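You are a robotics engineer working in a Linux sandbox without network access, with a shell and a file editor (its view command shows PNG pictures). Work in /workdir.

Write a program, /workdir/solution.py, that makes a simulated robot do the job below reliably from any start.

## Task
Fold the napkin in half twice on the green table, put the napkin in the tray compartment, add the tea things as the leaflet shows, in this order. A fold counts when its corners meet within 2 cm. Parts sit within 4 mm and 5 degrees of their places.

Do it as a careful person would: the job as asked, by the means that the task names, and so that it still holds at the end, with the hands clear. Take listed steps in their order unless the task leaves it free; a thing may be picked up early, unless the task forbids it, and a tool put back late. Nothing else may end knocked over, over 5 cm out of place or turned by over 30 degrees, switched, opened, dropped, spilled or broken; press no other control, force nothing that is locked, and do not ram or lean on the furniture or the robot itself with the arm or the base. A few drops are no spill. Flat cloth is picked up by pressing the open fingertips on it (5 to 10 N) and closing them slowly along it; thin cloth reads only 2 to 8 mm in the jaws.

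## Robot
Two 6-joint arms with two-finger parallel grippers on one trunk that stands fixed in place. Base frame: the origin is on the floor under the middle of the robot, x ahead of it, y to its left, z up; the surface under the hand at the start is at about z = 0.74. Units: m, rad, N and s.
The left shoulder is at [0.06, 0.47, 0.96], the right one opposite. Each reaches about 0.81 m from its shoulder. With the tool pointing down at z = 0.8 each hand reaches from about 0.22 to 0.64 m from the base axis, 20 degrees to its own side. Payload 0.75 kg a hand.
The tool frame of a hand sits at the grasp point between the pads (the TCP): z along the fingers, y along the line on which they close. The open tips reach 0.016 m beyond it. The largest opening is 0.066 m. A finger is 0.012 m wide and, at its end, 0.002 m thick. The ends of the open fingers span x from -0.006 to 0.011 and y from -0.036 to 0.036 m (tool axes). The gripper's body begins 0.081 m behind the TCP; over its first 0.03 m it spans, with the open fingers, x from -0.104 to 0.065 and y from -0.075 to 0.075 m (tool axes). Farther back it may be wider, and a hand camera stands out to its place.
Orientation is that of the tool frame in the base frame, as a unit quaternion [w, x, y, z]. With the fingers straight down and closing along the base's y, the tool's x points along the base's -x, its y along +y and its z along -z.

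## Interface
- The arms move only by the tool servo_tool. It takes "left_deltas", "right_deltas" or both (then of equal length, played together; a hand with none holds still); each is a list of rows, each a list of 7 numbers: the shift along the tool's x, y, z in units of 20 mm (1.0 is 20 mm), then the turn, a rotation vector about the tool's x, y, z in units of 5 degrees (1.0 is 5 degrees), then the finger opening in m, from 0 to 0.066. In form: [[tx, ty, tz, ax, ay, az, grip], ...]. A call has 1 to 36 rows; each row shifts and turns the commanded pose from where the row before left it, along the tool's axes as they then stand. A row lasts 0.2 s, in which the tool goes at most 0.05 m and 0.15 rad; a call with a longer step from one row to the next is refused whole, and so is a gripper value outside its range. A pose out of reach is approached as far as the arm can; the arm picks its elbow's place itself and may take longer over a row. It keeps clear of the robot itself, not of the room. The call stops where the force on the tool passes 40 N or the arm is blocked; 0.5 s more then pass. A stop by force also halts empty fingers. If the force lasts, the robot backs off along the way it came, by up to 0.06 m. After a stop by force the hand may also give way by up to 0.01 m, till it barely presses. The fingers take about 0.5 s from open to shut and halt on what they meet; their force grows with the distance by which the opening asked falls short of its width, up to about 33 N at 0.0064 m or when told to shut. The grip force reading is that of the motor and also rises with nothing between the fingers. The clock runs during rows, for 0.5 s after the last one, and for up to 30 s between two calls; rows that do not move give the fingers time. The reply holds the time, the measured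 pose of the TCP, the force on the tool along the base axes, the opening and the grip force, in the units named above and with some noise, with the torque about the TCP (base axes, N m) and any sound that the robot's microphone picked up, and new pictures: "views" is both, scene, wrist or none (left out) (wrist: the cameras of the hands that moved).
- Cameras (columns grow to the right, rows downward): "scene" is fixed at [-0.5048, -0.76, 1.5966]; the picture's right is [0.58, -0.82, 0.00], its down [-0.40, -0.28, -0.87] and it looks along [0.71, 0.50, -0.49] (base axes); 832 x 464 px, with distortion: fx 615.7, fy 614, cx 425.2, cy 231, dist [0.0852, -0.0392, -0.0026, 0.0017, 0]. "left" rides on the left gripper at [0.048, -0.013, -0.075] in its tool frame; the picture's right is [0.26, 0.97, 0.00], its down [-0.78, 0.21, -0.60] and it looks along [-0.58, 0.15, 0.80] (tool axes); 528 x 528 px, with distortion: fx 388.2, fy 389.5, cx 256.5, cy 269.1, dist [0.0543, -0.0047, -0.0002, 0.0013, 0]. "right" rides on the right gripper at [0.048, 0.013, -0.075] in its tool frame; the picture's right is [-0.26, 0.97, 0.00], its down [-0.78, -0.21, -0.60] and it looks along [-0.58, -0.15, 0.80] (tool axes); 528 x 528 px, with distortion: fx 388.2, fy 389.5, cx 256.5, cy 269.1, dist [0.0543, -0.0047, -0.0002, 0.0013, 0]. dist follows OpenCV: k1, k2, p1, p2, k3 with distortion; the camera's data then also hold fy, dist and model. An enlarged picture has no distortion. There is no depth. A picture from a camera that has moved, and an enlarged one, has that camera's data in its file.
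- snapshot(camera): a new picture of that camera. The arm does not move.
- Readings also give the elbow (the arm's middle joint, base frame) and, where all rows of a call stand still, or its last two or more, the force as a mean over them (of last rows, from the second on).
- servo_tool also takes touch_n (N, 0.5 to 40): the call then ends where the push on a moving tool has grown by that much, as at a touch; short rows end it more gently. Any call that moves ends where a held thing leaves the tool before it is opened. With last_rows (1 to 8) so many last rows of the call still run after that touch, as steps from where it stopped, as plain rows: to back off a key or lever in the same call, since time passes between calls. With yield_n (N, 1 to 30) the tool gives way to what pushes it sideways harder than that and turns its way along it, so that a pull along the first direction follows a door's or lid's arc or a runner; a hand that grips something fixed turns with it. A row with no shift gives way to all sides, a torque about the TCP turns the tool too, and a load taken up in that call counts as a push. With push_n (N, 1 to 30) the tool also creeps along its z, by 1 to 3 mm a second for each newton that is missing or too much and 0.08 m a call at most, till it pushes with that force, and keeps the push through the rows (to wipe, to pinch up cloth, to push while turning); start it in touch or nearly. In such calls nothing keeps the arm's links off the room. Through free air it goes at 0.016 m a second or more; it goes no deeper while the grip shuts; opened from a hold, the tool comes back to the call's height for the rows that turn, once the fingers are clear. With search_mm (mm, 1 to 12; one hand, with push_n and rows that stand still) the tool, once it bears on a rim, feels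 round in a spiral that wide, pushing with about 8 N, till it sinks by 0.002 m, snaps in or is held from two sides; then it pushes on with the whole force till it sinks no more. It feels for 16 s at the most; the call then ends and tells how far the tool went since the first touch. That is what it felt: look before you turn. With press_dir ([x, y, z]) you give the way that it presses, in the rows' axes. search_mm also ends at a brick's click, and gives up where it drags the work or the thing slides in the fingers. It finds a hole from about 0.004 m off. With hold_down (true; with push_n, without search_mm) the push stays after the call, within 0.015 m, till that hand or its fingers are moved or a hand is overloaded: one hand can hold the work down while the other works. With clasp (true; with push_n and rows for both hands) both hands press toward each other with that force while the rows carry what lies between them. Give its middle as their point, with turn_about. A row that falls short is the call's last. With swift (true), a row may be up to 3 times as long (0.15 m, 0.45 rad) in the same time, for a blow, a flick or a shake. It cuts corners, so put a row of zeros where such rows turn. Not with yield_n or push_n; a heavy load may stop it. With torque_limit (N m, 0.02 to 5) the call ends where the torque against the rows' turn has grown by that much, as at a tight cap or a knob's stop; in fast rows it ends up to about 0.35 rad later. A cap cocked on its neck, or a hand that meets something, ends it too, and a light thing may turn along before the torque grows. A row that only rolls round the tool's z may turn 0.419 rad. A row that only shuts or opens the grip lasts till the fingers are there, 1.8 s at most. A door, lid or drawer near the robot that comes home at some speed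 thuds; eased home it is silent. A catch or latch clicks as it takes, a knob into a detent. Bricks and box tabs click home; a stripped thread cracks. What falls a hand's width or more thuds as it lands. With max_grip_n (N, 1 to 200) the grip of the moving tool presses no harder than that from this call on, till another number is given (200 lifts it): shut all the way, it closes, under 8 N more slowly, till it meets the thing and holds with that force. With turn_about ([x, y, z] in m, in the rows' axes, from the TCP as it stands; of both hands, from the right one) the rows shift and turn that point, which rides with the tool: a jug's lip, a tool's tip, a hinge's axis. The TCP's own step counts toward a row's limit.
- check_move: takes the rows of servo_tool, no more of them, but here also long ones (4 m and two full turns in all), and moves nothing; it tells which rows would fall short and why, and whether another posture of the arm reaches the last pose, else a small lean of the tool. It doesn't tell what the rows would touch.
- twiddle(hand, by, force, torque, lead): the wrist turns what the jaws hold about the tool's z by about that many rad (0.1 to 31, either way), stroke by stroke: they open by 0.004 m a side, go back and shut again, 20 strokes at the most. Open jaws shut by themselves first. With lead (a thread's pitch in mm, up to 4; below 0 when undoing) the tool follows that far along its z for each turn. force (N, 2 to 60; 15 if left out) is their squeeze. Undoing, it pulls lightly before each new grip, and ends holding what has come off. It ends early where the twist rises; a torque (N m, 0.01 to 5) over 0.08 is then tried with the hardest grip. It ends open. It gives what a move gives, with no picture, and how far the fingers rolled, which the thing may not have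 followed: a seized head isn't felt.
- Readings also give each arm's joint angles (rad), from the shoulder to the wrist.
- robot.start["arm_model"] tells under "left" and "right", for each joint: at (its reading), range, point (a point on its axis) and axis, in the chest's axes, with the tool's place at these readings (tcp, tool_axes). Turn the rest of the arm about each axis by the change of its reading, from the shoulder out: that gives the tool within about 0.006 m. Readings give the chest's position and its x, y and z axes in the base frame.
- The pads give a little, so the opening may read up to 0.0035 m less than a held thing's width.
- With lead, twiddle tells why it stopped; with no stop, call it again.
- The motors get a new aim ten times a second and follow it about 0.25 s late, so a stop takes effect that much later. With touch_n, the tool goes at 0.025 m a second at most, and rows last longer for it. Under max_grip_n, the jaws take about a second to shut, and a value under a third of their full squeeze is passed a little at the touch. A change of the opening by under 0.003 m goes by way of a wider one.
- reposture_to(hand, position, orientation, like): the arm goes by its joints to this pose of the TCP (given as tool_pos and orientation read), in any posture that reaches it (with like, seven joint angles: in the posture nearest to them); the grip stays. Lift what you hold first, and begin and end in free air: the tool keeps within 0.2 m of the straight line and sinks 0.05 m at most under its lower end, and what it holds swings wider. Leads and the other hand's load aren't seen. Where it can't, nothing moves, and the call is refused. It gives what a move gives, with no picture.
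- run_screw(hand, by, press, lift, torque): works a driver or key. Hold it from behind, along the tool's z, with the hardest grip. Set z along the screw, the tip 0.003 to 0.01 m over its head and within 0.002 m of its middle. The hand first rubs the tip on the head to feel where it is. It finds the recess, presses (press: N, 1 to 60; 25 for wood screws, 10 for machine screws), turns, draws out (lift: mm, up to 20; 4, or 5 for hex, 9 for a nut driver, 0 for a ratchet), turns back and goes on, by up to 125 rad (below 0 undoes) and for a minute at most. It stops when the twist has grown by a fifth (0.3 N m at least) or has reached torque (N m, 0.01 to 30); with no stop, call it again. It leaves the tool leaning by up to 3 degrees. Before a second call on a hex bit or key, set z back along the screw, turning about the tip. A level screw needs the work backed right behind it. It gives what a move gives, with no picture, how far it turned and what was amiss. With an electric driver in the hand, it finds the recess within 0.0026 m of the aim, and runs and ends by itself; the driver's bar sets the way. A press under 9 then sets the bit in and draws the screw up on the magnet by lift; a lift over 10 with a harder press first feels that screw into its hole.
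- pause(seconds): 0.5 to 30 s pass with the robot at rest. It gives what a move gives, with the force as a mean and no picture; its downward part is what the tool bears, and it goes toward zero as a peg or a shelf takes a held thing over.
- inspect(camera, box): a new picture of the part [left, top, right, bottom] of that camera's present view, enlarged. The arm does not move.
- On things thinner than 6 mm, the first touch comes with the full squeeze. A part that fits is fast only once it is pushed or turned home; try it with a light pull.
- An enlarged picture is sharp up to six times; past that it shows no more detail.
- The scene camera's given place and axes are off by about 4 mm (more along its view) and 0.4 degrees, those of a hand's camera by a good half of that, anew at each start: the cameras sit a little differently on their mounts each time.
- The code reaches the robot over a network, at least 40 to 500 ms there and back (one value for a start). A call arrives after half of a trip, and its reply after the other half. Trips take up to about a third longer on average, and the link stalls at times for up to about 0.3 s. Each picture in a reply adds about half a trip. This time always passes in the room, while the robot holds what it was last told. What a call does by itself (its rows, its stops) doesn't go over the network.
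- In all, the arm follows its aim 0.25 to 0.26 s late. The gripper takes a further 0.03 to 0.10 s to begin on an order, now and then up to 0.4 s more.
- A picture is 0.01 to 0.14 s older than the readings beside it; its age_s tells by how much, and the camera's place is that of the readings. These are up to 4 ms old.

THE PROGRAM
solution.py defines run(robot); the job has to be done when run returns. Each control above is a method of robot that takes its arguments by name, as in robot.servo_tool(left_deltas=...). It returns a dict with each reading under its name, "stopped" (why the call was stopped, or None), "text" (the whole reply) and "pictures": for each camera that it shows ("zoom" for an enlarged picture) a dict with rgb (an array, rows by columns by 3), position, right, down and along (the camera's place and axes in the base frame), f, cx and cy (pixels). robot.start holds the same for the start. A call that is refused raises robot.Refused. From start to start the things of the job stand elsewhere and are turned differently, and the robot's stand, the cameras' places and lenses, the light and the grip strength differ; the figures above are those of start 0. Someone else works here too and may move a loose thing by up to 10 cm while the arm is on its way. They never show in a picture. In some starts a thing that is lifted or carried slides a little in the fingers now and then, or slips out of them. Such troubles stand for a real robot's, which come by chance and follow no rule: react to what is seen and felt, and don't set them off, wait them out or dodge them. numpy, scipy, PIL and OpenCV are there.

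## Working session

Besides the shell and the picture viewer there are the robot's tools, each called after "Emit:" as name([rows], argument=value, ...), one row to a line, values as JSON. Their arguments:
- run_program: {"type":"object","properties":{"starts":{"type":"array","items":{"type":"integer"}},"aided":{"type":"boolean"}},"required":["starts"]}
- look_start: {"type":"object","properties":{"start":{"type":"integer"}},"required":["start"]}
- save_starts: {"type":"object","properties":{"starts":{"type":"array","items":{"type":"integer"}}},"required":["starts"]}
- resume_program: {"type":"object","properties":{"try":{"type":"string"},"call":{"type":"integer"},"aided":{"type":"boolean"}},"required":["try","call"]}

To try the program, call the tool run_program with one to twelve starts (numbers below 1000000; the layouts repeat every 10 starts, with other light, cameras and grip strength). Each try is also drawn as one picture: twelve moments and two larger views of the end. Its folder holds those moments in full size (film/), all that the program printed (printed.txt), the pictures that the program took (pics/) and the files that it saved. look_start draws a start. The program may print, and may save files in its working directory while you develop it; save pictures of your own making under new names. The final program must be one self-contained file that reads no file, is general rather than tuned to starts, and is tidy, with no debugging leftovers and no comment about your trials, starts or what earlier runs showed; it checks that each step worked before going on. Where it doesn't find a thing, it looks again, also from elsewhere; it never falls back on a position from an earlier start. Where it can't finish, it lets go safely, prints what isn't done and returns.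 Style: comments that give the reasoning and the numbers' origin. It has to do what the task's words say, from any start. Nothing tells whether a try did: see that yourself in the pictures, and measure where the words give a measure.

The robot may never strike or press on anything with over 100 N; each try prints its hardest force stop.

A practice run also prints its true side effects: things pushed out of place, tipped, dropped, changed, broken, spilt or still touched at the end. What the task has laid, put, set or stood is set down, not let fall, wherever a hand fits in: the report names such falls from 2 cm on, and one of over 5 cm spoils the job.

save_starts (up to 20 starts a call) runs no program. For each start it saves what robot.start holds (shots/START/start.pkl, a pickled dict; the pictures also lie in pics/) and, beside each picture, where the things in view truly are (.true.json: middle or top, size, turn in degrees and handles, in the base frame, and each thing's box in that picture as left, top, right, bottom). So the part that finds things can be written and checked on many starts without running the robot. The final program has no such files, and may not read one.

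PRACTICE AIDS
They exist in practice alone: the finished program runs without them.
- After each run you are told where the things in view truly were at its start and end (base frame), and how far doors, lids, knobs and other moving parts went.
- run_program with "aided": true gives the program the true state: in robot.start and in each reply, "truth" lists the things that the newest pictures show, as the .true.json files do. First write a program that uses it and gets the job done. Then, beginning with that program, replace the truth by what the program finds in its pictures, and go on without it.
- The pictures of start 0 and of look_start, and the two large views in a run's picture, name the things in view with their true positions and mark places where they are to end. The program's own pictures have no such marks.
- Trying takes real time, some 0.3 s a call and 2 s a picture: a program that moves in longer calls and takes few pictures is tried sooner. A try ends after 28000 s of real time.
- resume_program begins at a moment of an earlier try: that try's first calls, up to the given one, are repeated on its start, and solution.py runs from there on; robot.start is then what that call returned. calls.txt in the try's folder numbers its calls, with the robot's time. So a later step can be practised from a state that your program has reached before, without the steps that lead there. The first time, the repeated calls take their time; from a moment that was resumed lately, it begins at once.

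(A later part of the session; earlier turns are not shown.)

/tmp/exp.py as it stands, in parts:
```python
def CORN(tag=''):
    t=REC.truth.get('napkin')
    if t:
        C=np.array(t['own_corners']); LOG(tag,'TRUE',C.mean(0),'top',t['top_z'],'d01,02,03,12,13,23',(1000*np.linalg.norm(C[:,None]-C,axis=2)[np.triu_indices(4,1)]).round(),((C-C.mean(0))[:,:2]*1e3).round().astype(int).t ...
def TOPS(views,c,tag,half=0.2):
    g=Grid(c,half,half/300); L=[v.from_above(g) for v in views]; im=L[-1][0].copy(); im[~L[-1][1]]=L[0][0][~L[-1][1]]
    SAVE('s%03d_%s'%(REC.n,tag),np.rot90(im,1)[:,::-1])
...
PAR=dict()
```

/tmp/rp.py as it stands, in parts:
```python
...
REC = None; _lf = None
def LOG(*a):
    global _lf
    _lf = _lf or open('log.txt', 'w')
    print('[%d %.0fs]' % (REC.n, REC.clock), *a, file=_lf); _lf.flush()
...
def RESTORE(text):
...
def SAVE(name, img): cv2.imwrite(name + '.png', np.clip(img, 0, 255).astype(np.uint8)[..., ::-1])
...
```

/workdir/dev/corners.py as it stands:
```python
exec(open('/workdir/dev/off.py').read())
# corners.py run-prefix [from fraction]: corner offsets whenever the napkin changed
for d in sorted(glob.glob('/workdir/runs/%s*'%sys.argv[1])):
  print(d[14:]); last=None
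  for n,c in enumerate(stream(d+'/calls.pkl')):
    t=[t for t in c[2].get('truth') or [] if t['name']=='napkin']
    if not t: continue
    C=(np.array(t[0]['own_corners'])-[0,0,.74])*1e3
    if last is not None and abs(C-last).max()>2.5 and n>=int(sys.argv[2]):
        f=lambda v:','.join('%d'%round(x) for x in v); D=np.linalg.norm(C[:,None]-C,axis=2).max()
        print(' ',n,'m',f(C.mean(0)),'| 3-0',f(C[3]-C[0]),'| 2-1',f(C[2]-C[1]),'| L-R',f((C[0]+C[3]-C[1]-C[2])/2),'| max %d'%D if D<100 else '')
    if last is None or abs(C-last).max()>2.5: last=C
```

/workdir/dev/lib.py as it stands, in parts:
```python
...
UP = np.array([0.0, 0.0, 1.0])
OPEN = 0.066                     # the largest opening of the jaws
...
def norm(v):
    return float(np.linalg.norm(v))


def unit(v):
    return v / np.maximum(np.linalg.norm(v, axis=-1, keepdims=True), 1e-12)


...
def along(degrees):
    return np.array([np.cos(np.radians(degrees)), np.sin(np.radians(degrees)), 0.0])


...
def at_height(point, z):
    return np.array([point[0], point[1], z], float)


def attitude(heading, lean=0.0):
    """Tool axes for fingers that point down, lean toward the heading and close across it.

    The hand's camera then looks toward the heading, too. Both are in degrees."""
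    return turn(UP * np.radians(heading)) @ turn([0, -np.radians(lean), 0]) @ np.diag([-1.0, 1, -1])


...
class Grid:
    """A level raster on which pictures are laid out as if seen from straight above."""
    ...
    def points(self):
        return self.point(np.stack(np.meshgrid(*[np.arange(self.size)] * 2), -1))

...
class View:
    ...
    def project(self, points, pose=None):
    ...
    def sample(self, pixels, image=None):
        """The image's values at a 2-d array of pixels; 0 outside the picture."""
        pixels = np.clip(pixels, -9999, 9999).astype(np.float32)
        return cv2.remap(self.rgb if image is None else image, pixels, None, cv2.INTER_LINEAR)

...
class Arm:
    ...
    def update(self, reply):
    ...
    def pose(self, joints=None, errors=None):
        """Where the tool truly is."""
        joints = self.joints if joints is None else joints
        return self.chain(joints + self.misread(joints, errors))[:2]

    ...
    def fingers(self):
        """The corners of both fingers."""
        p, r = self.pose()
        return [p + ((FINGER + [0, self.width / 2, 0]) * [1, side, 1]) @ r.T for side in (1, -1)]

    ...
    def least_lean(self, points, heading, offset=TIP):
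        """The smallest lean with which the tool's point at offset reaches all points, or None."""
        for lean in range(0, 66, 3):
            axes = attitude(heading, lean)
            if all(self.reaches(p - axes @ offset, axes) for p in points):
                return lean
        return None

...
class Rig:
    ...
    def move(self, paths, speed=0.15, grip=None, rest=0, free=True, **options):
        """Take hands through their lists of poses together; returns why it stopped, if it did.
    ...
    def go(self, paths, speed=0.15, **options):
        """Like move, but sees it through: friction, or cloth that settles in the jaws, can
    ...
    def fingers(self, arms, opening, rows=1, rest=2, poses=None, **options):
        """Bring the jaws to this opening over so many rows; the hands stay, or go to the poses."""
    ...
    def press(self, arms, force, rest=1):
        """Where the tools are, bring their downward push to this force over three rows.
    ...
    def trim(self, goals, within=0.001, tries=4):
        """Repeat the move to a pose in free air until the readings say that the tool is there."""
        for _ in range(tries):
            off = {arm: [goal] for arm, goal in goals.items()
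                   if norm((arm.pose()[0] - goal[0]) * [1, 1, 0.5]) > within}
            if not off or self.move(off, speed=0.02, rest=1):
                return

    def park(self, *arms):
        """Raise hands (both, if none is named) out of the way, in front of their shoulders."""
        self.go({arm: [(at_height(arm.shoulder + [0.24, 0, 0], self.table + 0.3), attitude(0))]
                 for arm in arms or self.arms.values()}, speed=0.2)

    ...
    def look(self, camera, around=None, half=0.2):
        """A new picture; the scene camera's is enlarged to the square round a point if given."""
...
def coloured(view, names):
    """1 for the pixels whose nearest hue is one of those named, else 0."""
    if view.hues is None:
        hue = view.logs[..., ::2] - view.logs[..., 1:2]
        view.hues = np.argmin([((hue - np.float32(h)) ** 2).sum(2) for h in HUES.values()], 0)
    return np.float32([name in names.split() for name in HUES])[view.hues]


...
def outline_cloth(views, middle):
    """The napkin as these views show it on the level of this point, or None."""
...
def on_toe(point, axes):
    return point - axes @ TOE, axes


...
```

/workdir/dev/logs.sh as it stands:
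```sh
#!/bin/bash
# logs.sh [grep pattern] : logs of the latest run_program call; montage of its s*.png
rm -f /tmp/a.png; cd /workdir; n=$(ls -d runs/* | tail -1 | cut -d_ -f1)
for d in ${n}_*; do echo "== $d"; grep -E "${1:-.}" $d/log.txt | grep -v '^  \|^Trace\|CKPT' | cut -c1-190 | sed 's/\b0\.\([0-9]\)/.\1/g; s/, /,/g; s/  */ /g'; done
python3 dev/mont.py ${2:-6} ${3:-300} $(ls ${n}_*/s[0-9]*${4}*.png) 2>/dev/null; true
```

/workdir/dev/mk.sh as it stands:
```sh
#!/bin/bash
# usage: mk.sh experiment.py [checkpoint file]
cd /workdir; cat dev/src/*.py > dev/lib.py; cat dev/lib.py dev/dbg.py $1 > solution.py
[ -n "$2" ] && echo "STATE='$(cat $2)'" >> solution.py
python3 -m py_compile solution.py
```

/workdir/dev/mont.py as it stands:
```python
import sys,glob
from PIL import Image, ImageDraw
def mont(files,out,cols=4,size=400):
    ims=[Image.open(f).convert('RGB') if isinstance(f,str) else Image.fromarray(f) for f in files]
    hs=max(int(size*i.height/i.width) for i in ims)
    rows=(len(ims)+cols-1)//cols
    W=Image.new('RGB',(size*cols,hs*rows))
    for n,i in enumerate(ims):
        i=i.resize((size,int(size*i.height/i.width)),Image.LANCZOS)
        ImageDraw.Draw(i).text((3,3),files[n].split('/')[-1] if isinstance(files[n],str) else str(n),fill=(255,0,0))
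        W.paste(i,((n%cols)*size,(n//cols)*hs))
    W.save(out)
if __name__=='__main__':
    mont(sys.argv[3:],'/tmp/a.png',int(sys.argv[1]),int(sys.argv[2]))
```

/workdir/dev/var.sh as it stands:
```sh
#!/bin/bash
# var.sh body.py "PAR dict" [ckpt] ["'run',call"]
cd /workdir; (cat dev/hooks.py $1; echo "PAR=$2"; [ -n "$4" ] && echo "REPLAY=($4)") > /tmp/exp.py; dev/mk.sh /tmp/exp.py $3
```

```bash
cd /workdir; python3 dev/corners.py 041 56 | head -48; python3 dev/mont.py 6 300 $(for d in runs/041_start{10,20,21,22,23,26}; do ls $d/s04*cloth.png; done) $(for d in runs/041_start{10,20,21,22,23,26}; do ls $d/s0[67]*cloth.png; done)  $(for d in runs/041_start{10,20,21,22,23,26}; do ls $d/s08*tray.png; done)
```

```text
041_start10
  58 m 446,-6,1 | 3-0 -1,-4,1 | 2-1 -1,3,1 | L-R 6,252,0 
  60 m 446,-6,1 | 3-0 1,-7,1 | 2-1 -2,1,1 | L-R 2,245,0 
  61 m 441,151,13 | 3-0 17,-1,23 | 2-1 22,11,19 | L-R 4,29,6 | max 49
  62 m 438,48,2 | 3-0 11,-16,-2 | 2-1 25,-28,0 | L-R 6,-5,4 | max 37
  64 m 438,47,2 | 3-0 10,-17,-2 | 2-1 25,-28,0 | L-R 6,-6,4 | max 37
  81 m 442,41,2 | 3-0 9,-16,-3 | 2-1 24,-29,0 | L-R 6,-6,5 | max 37
  84 m 468,-253,6 | 3-0 8,-17,0 | 2-1 10,-18,0 | L-R 21,-22,0 | max 49
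041_start20
  56 m 446,1,1 | 3-0 -5,1,1 | 2-1 5,2,1 | L-R -6,250,0 
  57 m 446,2,1 | 3-0 -6,2,1 | 2-1 4,3,1 | L-R -9,252,0 
  58 m 447,2,1 | 3-0 -5,1,1 | 2-1 5,3,1 | L-R -9,246,0 
  59 m 444,158,30 | 3-0 -3,11,1 | 2-1 6,-18,9 | L-R 6,34,16 | max 49
  60 m 441,44,1 | 3-0 -4,0,0 | 2-1 11,-10,-1 | L-R 6,-8,1 | max 19
  78 m 444,42,1 | 3-0 -5,-1,1 | 2-1 11,-11,-1 | L-R 5,-8,1 | max 18
  81 m 473,-244,7 | 3-0 -2,-5,1 | 2-1 6,-4,-1 | L-R 16,-20,1 | max 30
041_start21
  56 m 450,2,1 | 3-0 -7,4,1 | 2-1 5,2,1 | L-R -12,249,0 
  57 m 450,5,1 | 3-0 -8,5,1 | 2-1 5,4,1 | L-R -18,252,0 
  59 m 444,173,28 | 3-0 -2,0,1 | 2-1 9,7,10 | L-R 8,22,17 | max 35
  60 m 442,43,0 | 3-0 -5,1,1 | 2-1 20,-17,0 | L-R 6,-5,1 | max 26
  78 m 443,42,1 | 3-0 -3,-1,0 | 2-1 20,-17,0 | L-R 8,-7,1 | max 26
  79 m 443,38,1 | 3-0 -4,-1,0 | 2-1 21,-20,0 | L-R 8,-4,1 | max 29
  80 m 444,40,1 | 3-0 -4,-1,0 | 2-1 22,-21,0 | L-R 7,-4,1 | max 30
  82 m 463,-246,7 | 3-0 -1,-7,0 | 2-1 21,-16,0 | L-R 13,-10,1 | max 31
041_start22
  57 m 446,7,1 | 3-0 -6,4,1 | 2-1 6,3,1 | L-R -25,250,0 
  58 m 447,9,1 | 3-0 -6,4,1 | 2-1 5,3,1 | L-R -30,248,0 
  59 m 447,11,1 | 3-0 -7,4,1 | 2-1 5,3,1 | L-R -33,242,0 
  60 m 430,167,22 | 3-0 -4,7,-1 | 2-1 7,-2,8 | L-R 0,18,10 | max 24
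  61 m 433,48,1 | 3-0 -6,3,0 | 2-1 9,-11,0 | L-R 2,-3,1 | max 14
  74 m 433,47,1 | 3-0 -5,1,1 | 2-1 10,-11,0 | L-R 2,-5,2 | max 14
  81 m 464,-243,7 | 3-0 -3,-2,1 | 2-1 8,-7,0 | L-R 8,-10,2 | max 18
041_start23
  57 m 456,10,1 | 3-0 -2,0,1 | 2-1 3,2,1 | L-R -18,247,0 
  59 m 456,10,1 | 3-0 -1,-1,1 | 2-1 2,2,1 | L-R -24,244,0 
  60 m 440,165,24 | 3-0 4,0,12 | 2-1 6,-5,6 | L-R 8,22,18 | max 36
  61 m 440,52,1 | 3-0 0,-2,1 | 2-1 16,-12,0 | L-R 8,-2,2 | max 20
  64 m 440,51,1 | 3-0 0,-4,1 | 2-1 16,-12,0 | L-R 9,-4,2 | max 20
  80 m 442,44,1 | 3-0 1,-4,2 | 2-1 17,-15,0 | L-R 8,-2,2 | max 22
  83 m 467,-239,7 | 3-0 3,-8,1 | 2-1 16,-9,-1 | L-R 10,-8,1 | max 25
041_start26
  56 m 451,4,1 | 3-0 -1,0,1 | 2-1 7,0,1 | L-R -15,248,0 
  57 m 442,166,22 | 3-0 0,2,3 | 2-1 6,-8,1 | L-R 7,26,9 | max 32
  58 m 444,48,1 | 3-0 -1,1,1 | 2-1 11,-6,-1 | L-R 7,0,1 | max 13
  75 m 444,47,1 | 3-0 -1,-1,0 | 2-1 11,-5,-1 | L-R 8,-1,1 | max 14
  76 m 447,44,1 | 3-0 -1,-1,0 | 2-1 12,-5,-1 | L-R 8,-1,1 | max 15
  79 m 478,-246,7 | 3-0 2,-5,1 | 2-1 9,1,-1 | L-R 14,-7,0 | max 21
```

View /tmp/a.png

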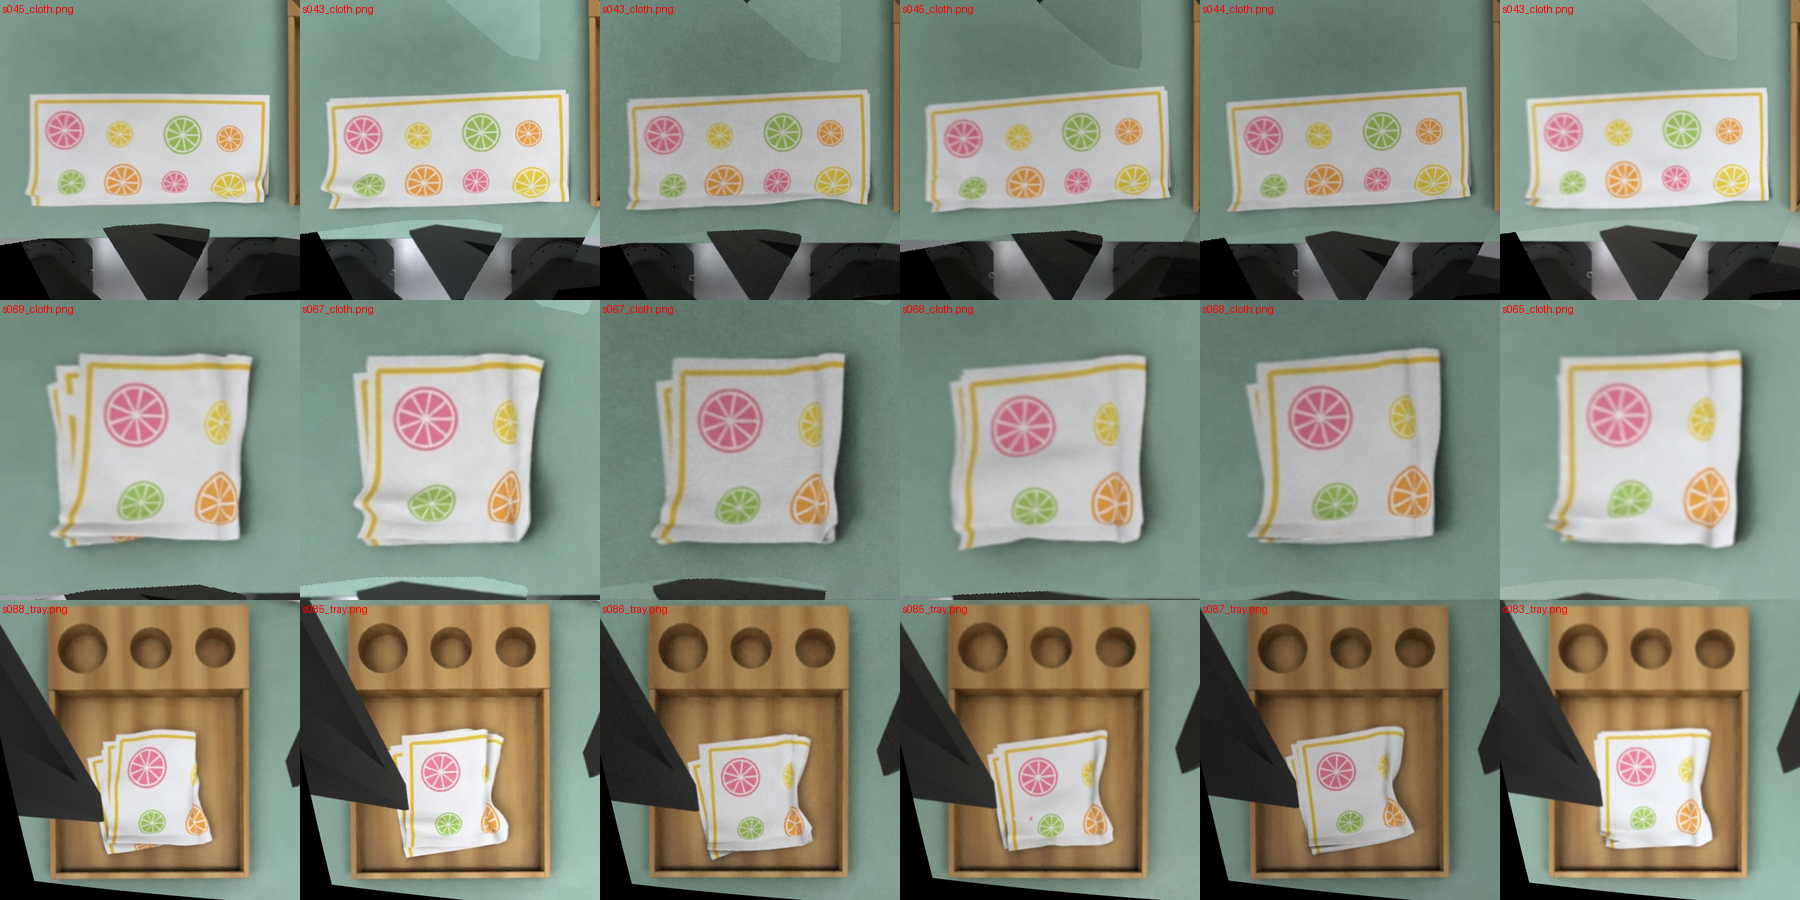

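```bash
cd /workdir; ls runs/041_start27/ckpt*; cat > dev/e24b.py <<'EOF'
def main(robot):
    rig,ex=RESTORE(STATE); arm=rig.left; eye=rig.right
    cloth=outline_cloth([rig.look(n) for n in rig.arms],ex['middle'])
    P=dict(inset=.028,lean=10,f=8,late=0,hand='left'); P.update(PAR)
    point=cloth.middle+(cloth.width/2-P['inset'])*cloth.left+0.008*cloth.ahead; ax=attitude(cloth.heading-90,P['lean'])
    rig.park(eye)
    rig.go({arm:[on_toe(point+0.06*UP,ax),on_toe(point+0.012*UP,ax)]},grip=OPEN,rest=1)
    rig.move({arm:[on_toe(point,ax)]},speed=0.03,free=False); rig.press([arm],P['f'])
    def W(t,z=0):
        SAVE('s%03d_%s'%(REC.n,t),rig.look('scene',point+P['inset']*cloth.left+(0.01+z)*UP,0.045).rgb); SAVE('s%03d_%sw'%(REC.n,t),rig.look('left').rgb[:330]); LOG(t,arm.width,arm.squeeze)
    for w,r in ((0.044,2),(0.022,2),(0.011,1),(0,1)): rig.fingers([arm],w,r,0); W('c%d'%(w*1000))
    rig.press([arm],0,rest=2)
    for h in (0.02,0.05): rig.go({arm:[on_toe(point+h*UP,ax)]},speed=0.07); W('h',h)
EOF
dev/var.sh dev/e24b.py "dict()" runs/041_start27/ckpt_n4?.txt
```

```text
runs/041_start27/ckpt_n25.txt
runs/041_start27/ckpt_n45.txt
runs/041_start27/ckpt_n69.txt
runs/041_start27/ckpt_n72.txt
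runs/041_start27/ckpt_n86.txt
```

Emit:
resume_program(try="041_start27", call=45, aided=true)

```text
start 27: the program ran to its end; ended at 123 s after 25 calls; force stops 0; side effects: tea napkin is still touched; picture: runs/042_start27/film.png
truly, at the start (base frame, m): napkin middle [0.474, 0.04, 0.74], its own corners [[0.306, 0.191, 0.74], [0.323, -0.128, 0.74], [0.642, -0.112, 0.74], [0.625, 0.208, 0.74]], 100% lying open; green table top [0.614, 0.0, 0.74], turned -90.0 degrees; tray compartment top [0.418, -0.315, 0.746], turned -90.0 degrees; pink tea beaker middle [0.653, 0.32, 0.785], turned -66.0 degrees; steel tea strainer middle [0.476, 0.462, 0.773], turned -65.0 degrees; panda lid middle [0.352, 0.458, 0.759], turned -77.0 degrees; green tea caddy middle [0.695, 0.218, 0.771], turned -115.0 degrees; yellow sugar pot middle [0.521, 0.311, 0.766], turned -124.0 degrees; yellow sugar lid middle [0.407, 0.279, 0.755], turned -113.0 degrees; bamboo tea tray middle [0.466, -0.315, 0.752], turned -90.0 degrees
truly, at the end (base frame, m): napkin middle [0.379, 0.012, 0.752], its own corners [[0.423, 0.162, 0.74], [0.456, -0.14, 0.74], [0.455, -0.14, 0.741], [0.4, 0.156, 0.772]], 38% lying open; green table top [0.614, 0.0, 0.74], turned -90.0 degrees; tray compartment top [0.418, -0.315, 0.746], turned -90.0 degrees; pink tea beaker middle [0.653, 0.32, 0.785], turned -66.0 degrees; steel tea strainer middle [0.476, 0.462, 0.773], turned -65.0 degrees; panda lid middle [0.352, 0.458, 0.759], turned -77.0 degrees; green tea caddy middle [0.695, 0.218, 0.771], turned -115.0 degrees; yellow sugar pot middle [0.521, 0.311, 0.766], turned -124.0 degrees; yellow sugar lid middle [0.407, 0.279, 0.755], turned -113.0 degrees; bamboo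 tea tray middle [0.466, -0.315, 0.752], turned -90.0 degrees
```

```bash
cd /workdir; dev/logs.sh . 4 440
```

```text
== runs/042_start27
[54 100s] c44 .0432 2.4
[57 104s] c22 .0204 1.7
[60 107s] c11 .01 2.6
[63 114s] c0 .002 8.2
[67 118s] h .002 8.3
[70 121s] h .002 8.4
[70 121s] real time 208.72293782234192 cpu 1.77608007
```

View /tmp/a.png

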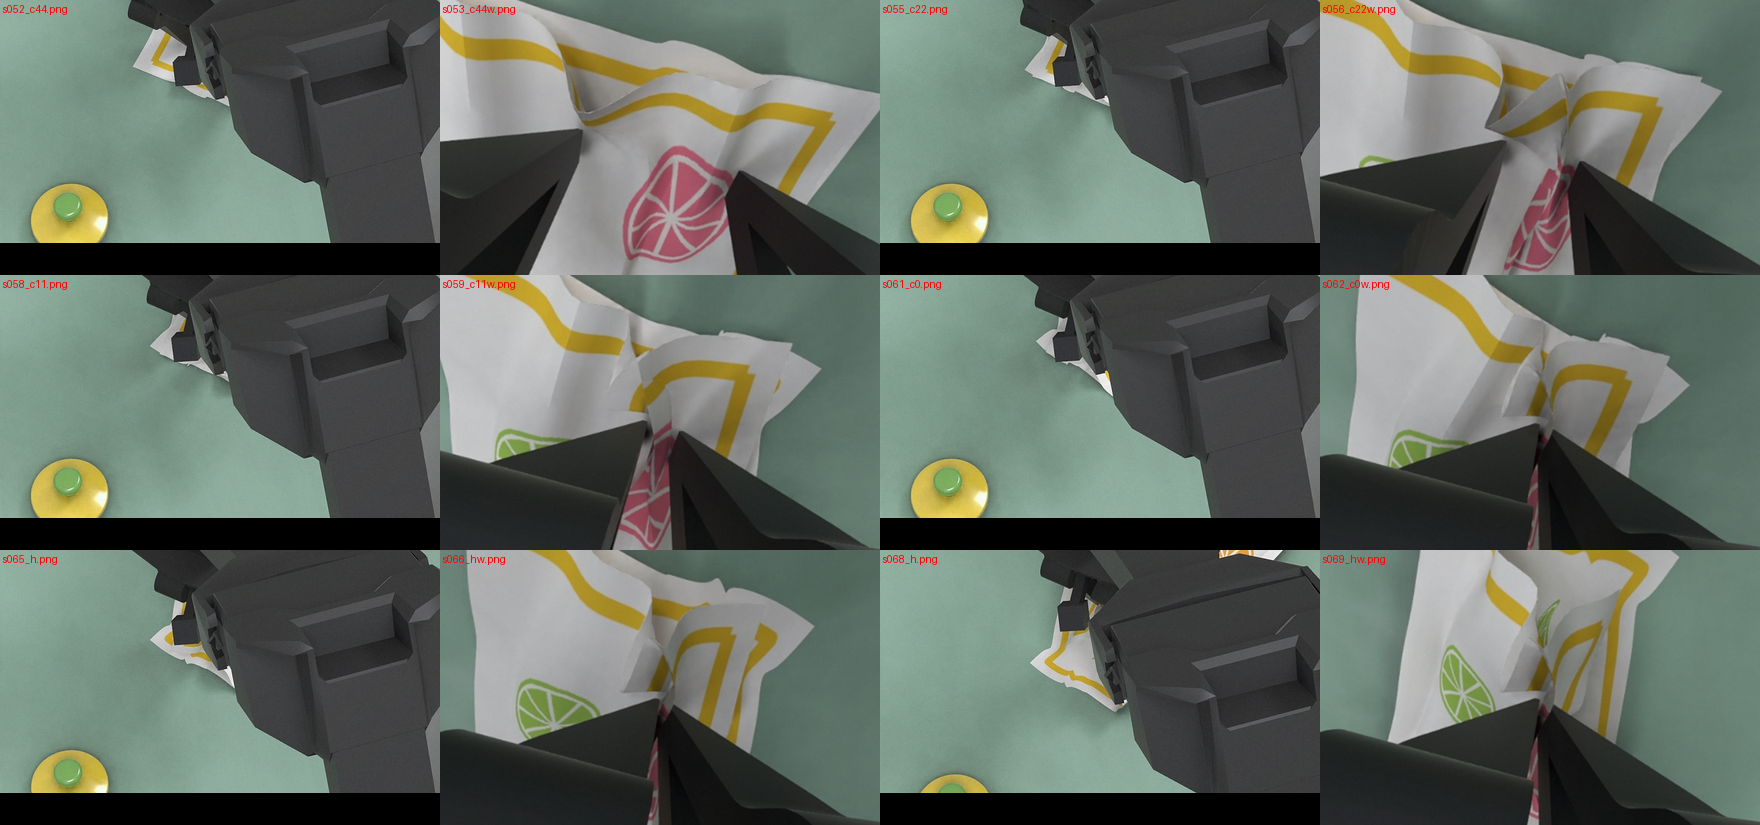

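```bash
cd /workdir; cat > dev/e24b.py <<'EOF'
def main(robot):
    rig,ex=RESTORE(STATE); arm=rig.left; eye=rig.right
    cloth=outline_cloth([rig.look(n) for n in rig.arms],ex['middle'])
    P=dict(inset=.028,lean=10,f=8,first=0); P.update(PAR)
    point=cloth.middle+(cloth.width/2-P['inset'])*cloth.left+0.008*cloth.ahead; ax=attitude(cloth.heading-90,P['lean'])
    rig.go({arm:[on_toe(point+0.06*UP,ax),on_toe(point+0.012*UP,ax)]},grip=P['first'] or OPEN,rest=1)
    def W(t): SAVE('s%03d_%sw'%(REC.n,t),rig.look('left').rgb[:330]); LOG(t,arm.width,arm.squeeze,[REC.truth['napkin']['own_corners'][k] for k in (0,3)])
    rig.move({arm:[on_toe(point,ax)]},speed=0.03,free=False); rig.press([arm],P['f']); W('p')
    if P['first']:
        rig.fingers([arm],0.005,3,0); W('f'); rig.press([arm],0); rig.go({arm:[on_toe(point+0.01*UP,ax)]}); rig.fingers([arm],P['second'],1,0)
        rig.move({arm:[on_toe(point,ax)]},speed=0.03,free=False); rig.press([arm],P['f']); W('p2')
    for w,r in P['steps']: rig.fingers([arm],w,r,0); W('c%d'%(w*1000))
    rig.press([arm],0,rest=2)
    for h in (0.02,0.05): rig.go({arm:[on_toe(point+h*UP,ax)]},speed=0.07); W('h')
EOF
dev/var.sh dev/e24b.py "dict(steps=((.0595,2),(.053,2),(.04,3),(.022,3),(0,3)))" runs/041_start27/ckpt_n4?.txt
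```

```text
(no output)
```

Emit:
resume_program(try="041_start27", call=45, aided=true)

```text
start 27: the program ran to its end; ended at 115 s after 21 calls; force stops 0; side effects: tea napkin is still touched; picture: runs/043_start27/film.png
truly, at the start (base frame, m): napkin middle [0.474, 0.04, 0.74], its own corners [[0.306, 0.191, 0.74], [0.323, -0.128, 0.74], [0.642, -0.112, 0.74], [0.625, 0.208, 0.74]], 100% lying open; green table top [0.614, 0.0, 0.74], turned -90.0 degrees; tray compartment top [0.418, -0.315, 0.746], turned -90.0 degrees; pink tea beaker middle [0.653, 0.32, 0.785], turned -66.0 degrees; steel tea strainer middle [0.476, 0.462, 0.773], turned -65.0 degrees; panda lid middle [0.352, 0.458, 0.759], turned -77.0 degrees; green tea caddy middle [0.695, 0.218, 0.771], turned -115.0 degrees; yellow sugar pot middle [0.521, 0.311, 0.766], turned -124.0 degrees; yellow sugar lid middle [0.407, 0.279, 0.755], turned -113.0 degrees; bamboo tea tray middle [0.466, -0.315, 0.752], turned -90.0 degrees
truly, at the end (base frame, m): napkin middle [0.383, 0.015, 0.752], its own corners [[0.425, 0.162, 0.74], [0.46, -0.137, 0.74], [0.459, -0.136, 0.741], [0.4, 0.154, 0.768]], 37% lying open; green table top [0.614, 0.0, 0.74], turned -90.0 degrees; tray compartment top [0.418, -0.315, 0.746], turned -90.0 degrees; pink tea beaker middle [0.653, 0.32, 0.785], turned -66.0 degrees; steel tea strainer middle [0.476, 0.462, 0.773], turned -65.0 degrees; panda lid middle [0.352, 0.458, 0.759], turned -77.0 degrees; green tea caddy middle [0.695, 0.218, 0.771], turned -115.0 degrees; yellow sugar pot middle [0.521, 0.311, 0.766], turned -124.0 degrees; yellow sugar lid middle [0.407, 0.279, 0.755], turned -113.0 degrees; bamboo tea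 tray middle [0.466, -0.315, 0.752], turned -90.0 degrees
```

```bash
cd /workdir; dev/logs.sh . 4 440; dev/var.sh dev/e24b.py "dict(first=.028,second=.045,steps=((.035,2),(.02,2),(0,2)))" runs/041_start27/ckpt_n4?.txt
```

```text
== runs/043_start27
[51 95s] p .066 .0 [[.447,.161,.74],[.444,.16,.745]]
[53 97s] c59 .0592 .1 [[.442,.162,.74],[.442,.162,.745]]
[55 99s] c53 .0508 1.6 [[.44,.163,.74],[.439,.162,.745]]
[57 103s] c40 .038 1.4 [[.429,.163,.74],[.427,.163,.741]]
[59 106s] c22 .021 .0 [[.425,.158,.74],[.42,.16,.745]]
[61 108s] c0 .0016 21.6 [[.417,.156,.74],[.412,.159,.743]]
[64 112s] h .0016 21.9 [[.418,.161,.74],[.408,.163,.742]]
[66 114s] h .0016 21.5 [[.425,.162,.74],[.399,.154,.768]]
[66 114s] real time 159.3774073123932 cpu 1.343525699
```

Emit:
resume_program(try="041_start27", call=45, aided=true)

```text
start 27: the program ran to its end; ended at 125 s after 25 calls; force stops 0; side effects: tea napkin is still touched; picture: runs/044_start27/film.png
truly, at the start (base frame, m): napkin middle [0.474, 0.04, 0.74], its own corners [[0.306, 0.191, 0.74], [0.323, -0.128, 0.74], [0.642, -0.112, 0.74], [0.625, 0.208, 0.74]], 100% lying open; green table top [0.614, 0.0, 0.74], turned -90.0 degrees; tray compartment top [0.418, -0.315, 0.746], turned -90.0 degrees; pink tea beaker middle [0.653, 0.32, 0.785], turned -66.0 degrees; steel tea strainer middle [0.476, 0.462, 0.773], turned -65.0 degrees; panda lid middle [0.352, 0.458, 0.759], turned -77.0 degrees; green tea caddy middle [0.695, 0.218, 0.771], turned -115.0 degrees; yellow sugar pot middle [0.521, 0.311, 0.766], turned -124.0 degrees; yellow sugar lid middle [0.407, 0.279, 0.755], turned -113.0 degrees; bamboo tea tray middle [0.466, -0.315, 0.752], turned -90.0 degrees
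truly, at the end (base frame, m): napkin middle [0.384, 0.02, 0.759], its own corners [[0.399, 0.168, 0.776], [0.458, -0.127, 0.74], [0.457, -0.128, 0.741], [0.416, 0.154, 0.787]], 32% lying open; green table top [0.614, 0.0, 0.74], turned -90.0 degrees; tray compartment top [0.418, -0.315, 0.746], turned -90.0 degrees; pink tea beaker middle [0.653, 0.32, 0.785], turned -66.0 degrees; steel tea strainer middle [0.476, 0.462, 0.773], turned -65.0 degrees; panda lid middle [0.352, 0.458, 0.759], turned -77.0 degrees; green tea caddy middle [0.695, 0.218, 0.771], turned -115.0 degrees; yellow sugar pot middle [0.521, 0.311, 0.766], turned -124.0 degrees; yellow sugar lid middle [0.407, 0.279, 0.755], turned -113.0 degrees; bamboo tea tray middle [0.466, -0.315, 0.752], turned -90.0 degrees
```

```bash
cd /workdir; dev/logs.sh . 4 440; python3 dev/mont.py 4 420 runs/043*/s0*png runs/044*/s0*png
```

```text
== runs/044_start27
[51 95s] p .0276 .0 [[.447,.161,.74],[.444,.16,.741]]
[53 98s] f .0032 .1 [[.427,.167,.74],[.43,.155,.742]]
[59 106s] p2 .0446 .3 [[.428,.168,.74],[.436,.158,.744]]
[61 108s] c35 .0352 .1 [[.423,.168,.74],[.43,.159,.741]]
[63 111s] c20 .0196 .1 [[.414,.167,.74],[.421,.159,.741]]
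[65 118s] c0 .0022 5.0 [[.408,.166,.74],[.413,.152,.757]]
[68 122s] h .0022 5.1 [[.405,.166,.749],[.418,.153,.762]]
[70 124s] h .0022 4.8 [[.399,.168,.775],[.416,.154,.786]]
[70 124s] real time 227.38189888000488 cpu 1.288302375
```

View /tmp/a.png

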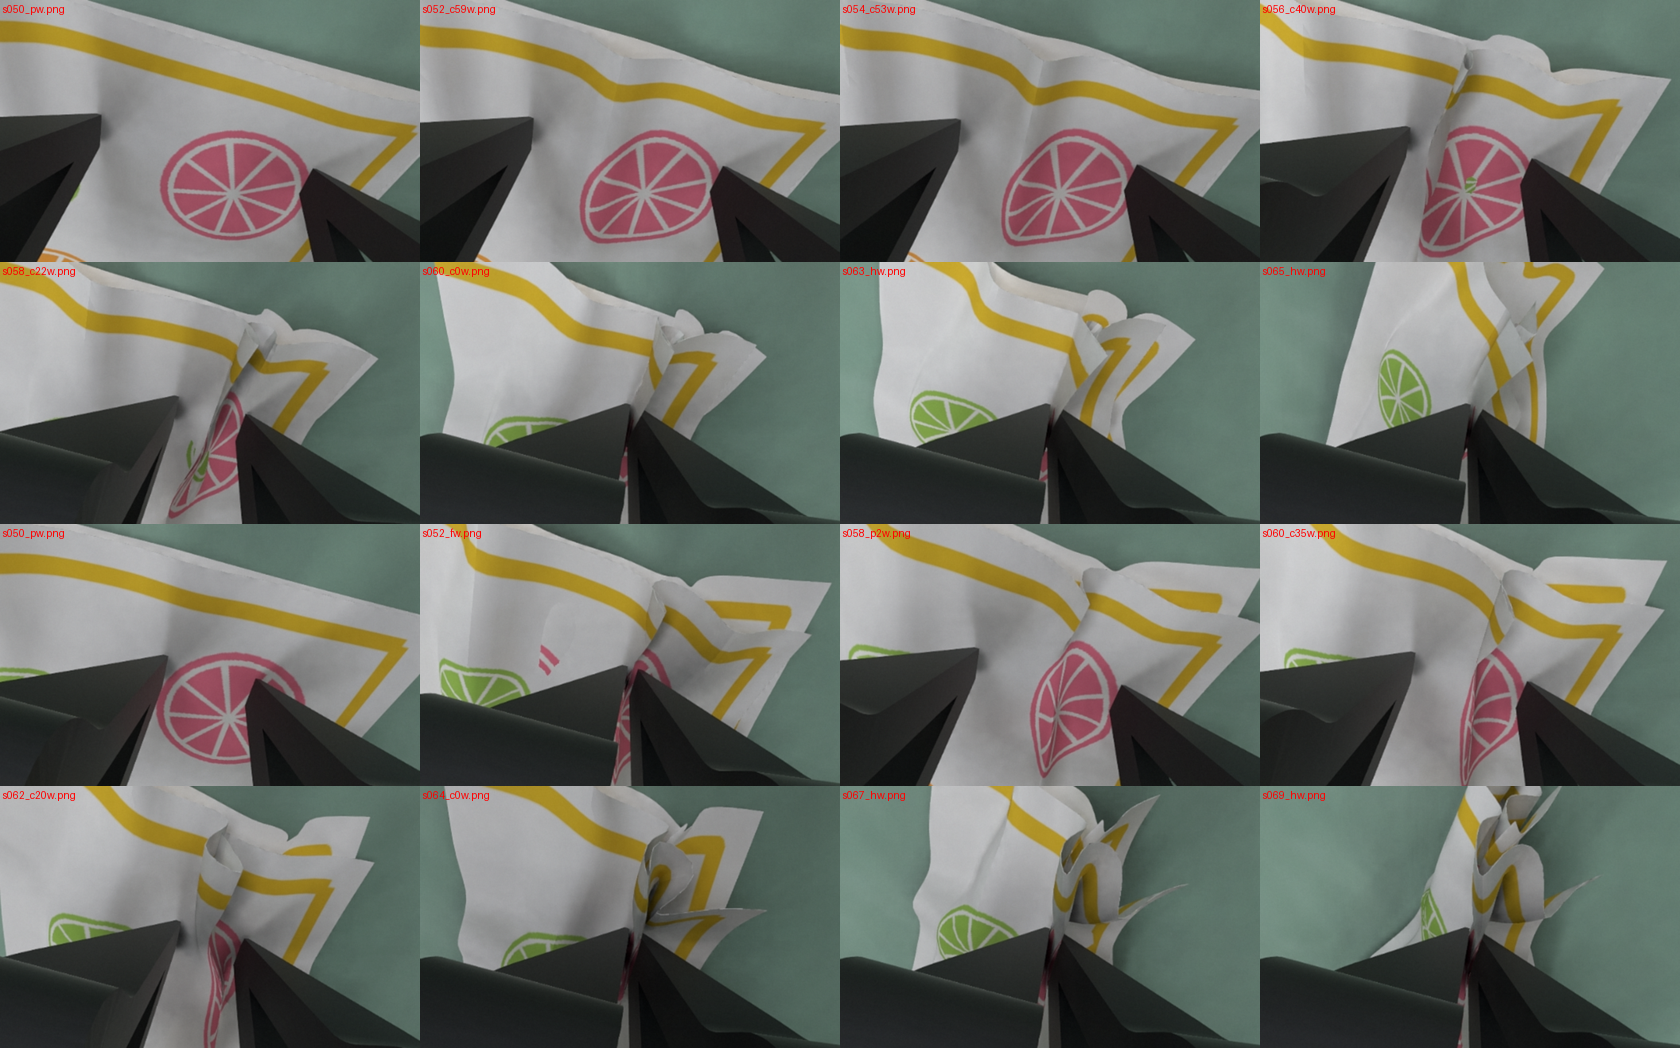

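```bash
cd /workdir; ls runs/041_start10/ckpt*; cat > dev/e25b.py <<'EOF'
def main(robot):
    rig,ex=RESTORE(STATE); arm=rig.right
    P=dict(f=4,inset=.004,stop=.005,over=.004); P.update(PAR)
    cloth=outline_cloth([rig.look(n) for n in rig.arms],ex['middle']); rig.park(rig.right); arm=rig.left
    TC=lambda:np.array(REC.truth['napkin']['own_corners'])
    d=unit(cloth.ahead+cloth.left)
    for k in range(3):
        C=TC(); T=at_height(C[3],rig.table); head=cloth.heading-45; ax=attitude(head,max(12,arm.least_lean([T+0.06*UP],head)))
        rig.go({arm:[on_toe(T+0.05*UP+0.02*along(head),ax)]},grip=OPEN,rest=2); v=rig.look(arm.name); TOPS([v],T,'c',0.06); CORN()
        C=TC(); j=np.argmax(np.linalg.norm(C-C[3],axis=1)); c=at_height(C[j],rig.table)
        g=Grid(T,0.08,0.0005); px=v.project(g.points()); m=v.sample(px,coloured(v,'grey')*v.clear*(v.rgb[...,1]>80))>0.5
        pts=g.points()[m]; pts=pts[np.linalg.norm(pts-c,axis=1)<0.012]; s=pts[np.argmax(pts@d)]; LOG('corner',j,'gauge',s-c); T=T+s-c; c=s
        if k==2 or norm(c-T)<0.011: break
        a=c-P['inset']*d*1.41; way=unit(T-c)*(norm(T-c)-P['stop']+P['over'])
        rig.go({arm:[on_toe(a+0.012*UP,ax)]},grip=0,rest=1); rig.trim({arm:on_toe(a+0.008*UP,ax)})
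        rig.move({arm:[on_toe(a,ax)]},speed=0.03,free=False); rig.press([arm],P['f']); p0=arm.pose()[0]; SAVE('s%03d_a'%REC.n,rig.look(arm.name).rgb)
        rig.move({arm:[on_toe(a+way,ax)]},speed=0.02,free=False,rest=1); LOG('went',arm.pose()[0]-p0,way); SAVE('s%03d_b'%REC.n,rig.look(arm.name).rgb); CORN()
        rig.press([arm],0); rig.go({arm:[on_toe(a+way+0.03*UP,ax)]},speed=0.05)
EOF
dev/var.sh dev/e25b.py "dict()" runs/041_start10/ckpt_n69.txt
```

```text
runs/041_start10/ckpt_n25.txt
runs/041_start10/ckpt_n45.txt
runs/041_start10/ckpt_n69.txt
runs/041_start10/ckpt_n72.txt
runs/041_start10/ckpt_n88.txt
```

Emit:
resume_program(try="041_start10", call=69, aided=true)

```text
start 10: the program ran to its end; ended at 122 s after 5 calls; force stops 0; side effects: none; picture: runs/045_start10/film.png
truly, at the start (base frame, m): napkin middle [0.474, 0.04, 0.74], its own corners [[0.306, 0.191, 0.74], [0.323, -0.128, 0.74], [0.642, -0.112, 0.74], [0.625, 0.208, 0.74]], 100% lying open; green table top [0.614, 0.0, 0.74], turned -90.0 degrees; tray compartment top [0.418, -0.315, 0.746], turned -90.0 degrees; pink tea beaker middle [0.648, 0.395, 0.785], turned -105.0 degrees; steel tea strainer middle [0.472, 0.388, 0.773], turned -102.0 degrees; panda lid middle [0.336, 0.433, 0.759], turned -76.0 degrees; green tea caddy middle [0.578, 0.281, 0.771], turned -62.0 degrees; yellow sugar pot middle [0.427, 0.282, 0.766], turned -114.0 degrees; yellow sugar lid middle [0.343, 0.269, 0.755], turned -60.0 degrees; bamboo tea tray middle [0.466, -0.315, 0.752], turned -90.0 degrees
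truly, at the end (base frame, m): napkin middle [0.366, -0.028, 0.743], its own corners [[0.436, 0.052, 0.745], [0.422, 0.064, 0.74], [0.447, 0.036, 0.74], [0.446, 0.035, 0.743]], 23% lying open; green table top [0.614, 0.0, 0.74], turned -90.0 degrees; pink tea beaker middle [0.648, 0.395, 0.785], turned -105.0 degrees; steel tea strainer middle [0.472, 0.388, 0.773], turned -102.0 degrees; panda lid middle [0.336, 0.433, 0.759], turned -76.0 degrees; green tea caddy middle [0.578, 0.281, 0.771], turned -62.0 degrees; yellow sugar pot middle [0.427, 0.282, 0.766], turned -114.0 degrees; yellow sugar lid middle [0.343, 0.269, 0.755], turned -60.0 degrees; bamboo tea tray middle [0.466, -0.315, 0.752], turned -90.0 degrees
te-packages/numpy/_core/fromnumeric.py", line 57, in _wrapfunc
    return bound(*args, **kwds)
ValueError: attempt to get argmax of an empty sequence
```

```bash
cd /workdir; dev/logs.sh . 4 420
```

```text
== runs/045_start10
[74 122s] TRUE [.4377 .0467 .742 ] top .764 d01,02,03,12,13,23 [19. 20. 20. 38. 38. 3.] [[-2,5],[-16,17],[9,-11],[8,-12]]
[74 122s] Traceback (most recent call last):
ValueError: attempt to get argmax of an empty sequence
[74 122s] real time 9.670689821243286 cpu 1.300749725
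```

View /tmp/a.png

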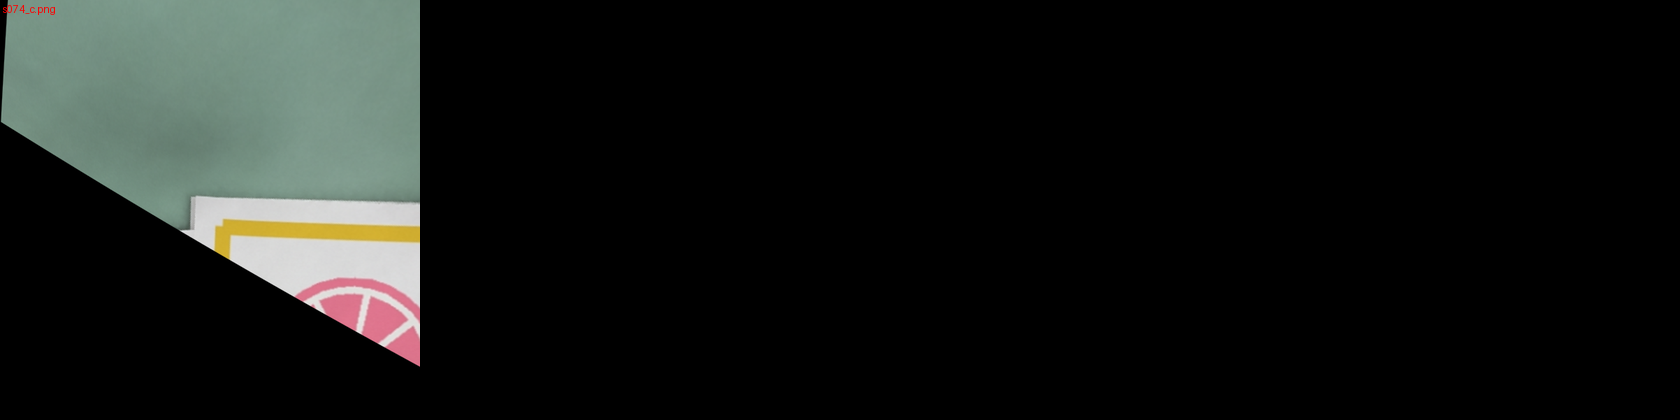

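```bash
cd /workdir; sed -i 's/T+0.05\*UP+0.02\*along(head)/T+0.05*UP-0.04*along(head)/' dev/e25b.py; dev/var.sh dev/e25b.py "dict()" runs/041_start10/ckpt_n69.txt
```

```text
(no output)
```

Emit:
resume_program(try="041_start10", call=69, aided=true)

```text
start 10: the program ran to its end; ended at 149 s after 30 calls; force stops 0; side effects: none; picture: runs/046_start10/film.png
truly, at the start (base frame, m): napkin middle [0.474, 0.04, 0.74], its own corners [[0.306, 0.191, 0.74], [0.323, -0.128, 0.74], [0.642, -0.112, 0.74], [0.625, 0.208, 0.74]], 100% lying open; green table top [0.614, 0.0, 0.74], turned -90.0 degrees; tray compartment top [0.418, -0.315, 0.746], turned -90.0 degrees; pink tea beaker middle [0.648, 0.395, 0.785], turned -105.0 degrees; steel tea strainer middle [0.472, 0.388, 0.773], turned -102.0 degrees; panda lid middle [0.336, 0.433, 0.759], turned -76.0 degrees; green tea caddy middle [0.578, 0.281, 0.771], turned -62.0 degrees; yellow sugar pot middle [0.427, 0.282, 0.766], turned -114.0 degrees; yellow sugar lid middle [0.343, 0.269, 0.755], turned -60.0 degrees; bamboo tea tray middle [0.466, -0.315, 0.752], turned -90.0 degrees
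truly, at the end (base frame, m): napkin middle [0.379, -0.047, 0.743], its own corners [[0.477, -0.008, 0.745], [0.466, 0.006, 0.74], [0.48, -0.025, 0.74], [0.479, -0.028, 0.743]], 23% lying open; green table top [0.614, 0.0, 0.74], turned -90.0 degrees; pink tea beaker middle [0.648, 0.395, 0.785], turned -105.0 degrees; steel tea strainer middle [0.472, 0.388, 0.773], turned -102.0 degrees; panda lid middle [0.336, 0.433, 0.759], turned -76.0 degrees; green tea caddy middle [0.578, 0.281, 0.771], turned -62.0 degrees; yellow sugar pot middle [0.427, 0.282, 0.766], turned -114.0 degrees; yellow sugar lid middle [0.343, 0.269, 0.755], turned -60.0 degrees; bamboo tea tray middle [0.466, -0.315, 0.752], turned -90.0 degrees
```

```bash
cd /workdir; dev/logs.sh . 4 420
```

```text
== runs/046_start10
[74 122s] TRUE [.4377 .0467 .742 ] top .764 d01,02,03,12,13,23 [19. 20. 20. 38. 38. 3.] [[-2,5],[-16,17],[9,-11],[8,-12]]
[74 122s] corner 1 gauge [.0025 .003 0. ]
[83 133s] went [ .0226 -.0274 -.0001] [ .0234 -.0282 0. ]
[84 133s] TRUE [.459 .0188 .7412] top .766 d01,02,03,12,13,23 [18. 18. 21. 35. 37. 5.] [[0,6],[-14,17],[7,-11],[7,-13]]
[88 137s] TRUE [.4595 .0188 .7425] top .766 d01,02,03,12,13,23 [19. 19. 20. 34. 36. 4.] [[1,6],[-14,17],[7,-11],[7,-13]]
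[88 137s] corner 1 gauge [.003 .003 0. ]
[94 145s] went [ .0184 -.028 -.0002] [ .0194 -.0292 0. ]
[95 145s] TRUE [ .4743 -.0125 .741 ] top .766 d01,02,03,12,13,23 [18. 18. 21. 34. 37. 5.] [[2,7],[-10,20],[5,-12],[4,-14]]
[99 149s] TRUE [ .4755 -.0138 .742 ] top .766 d01,02,03,12,13,23 [18. 18. 20. 34. 37. 4.] [[1,6],[-10,20],[4,-11],[3,-14]]
[99 149s] corner 1 gauge [.0035 .0035 0. ]
[99 149s] real time 121.42135119438171 cpu 2.04347336
```

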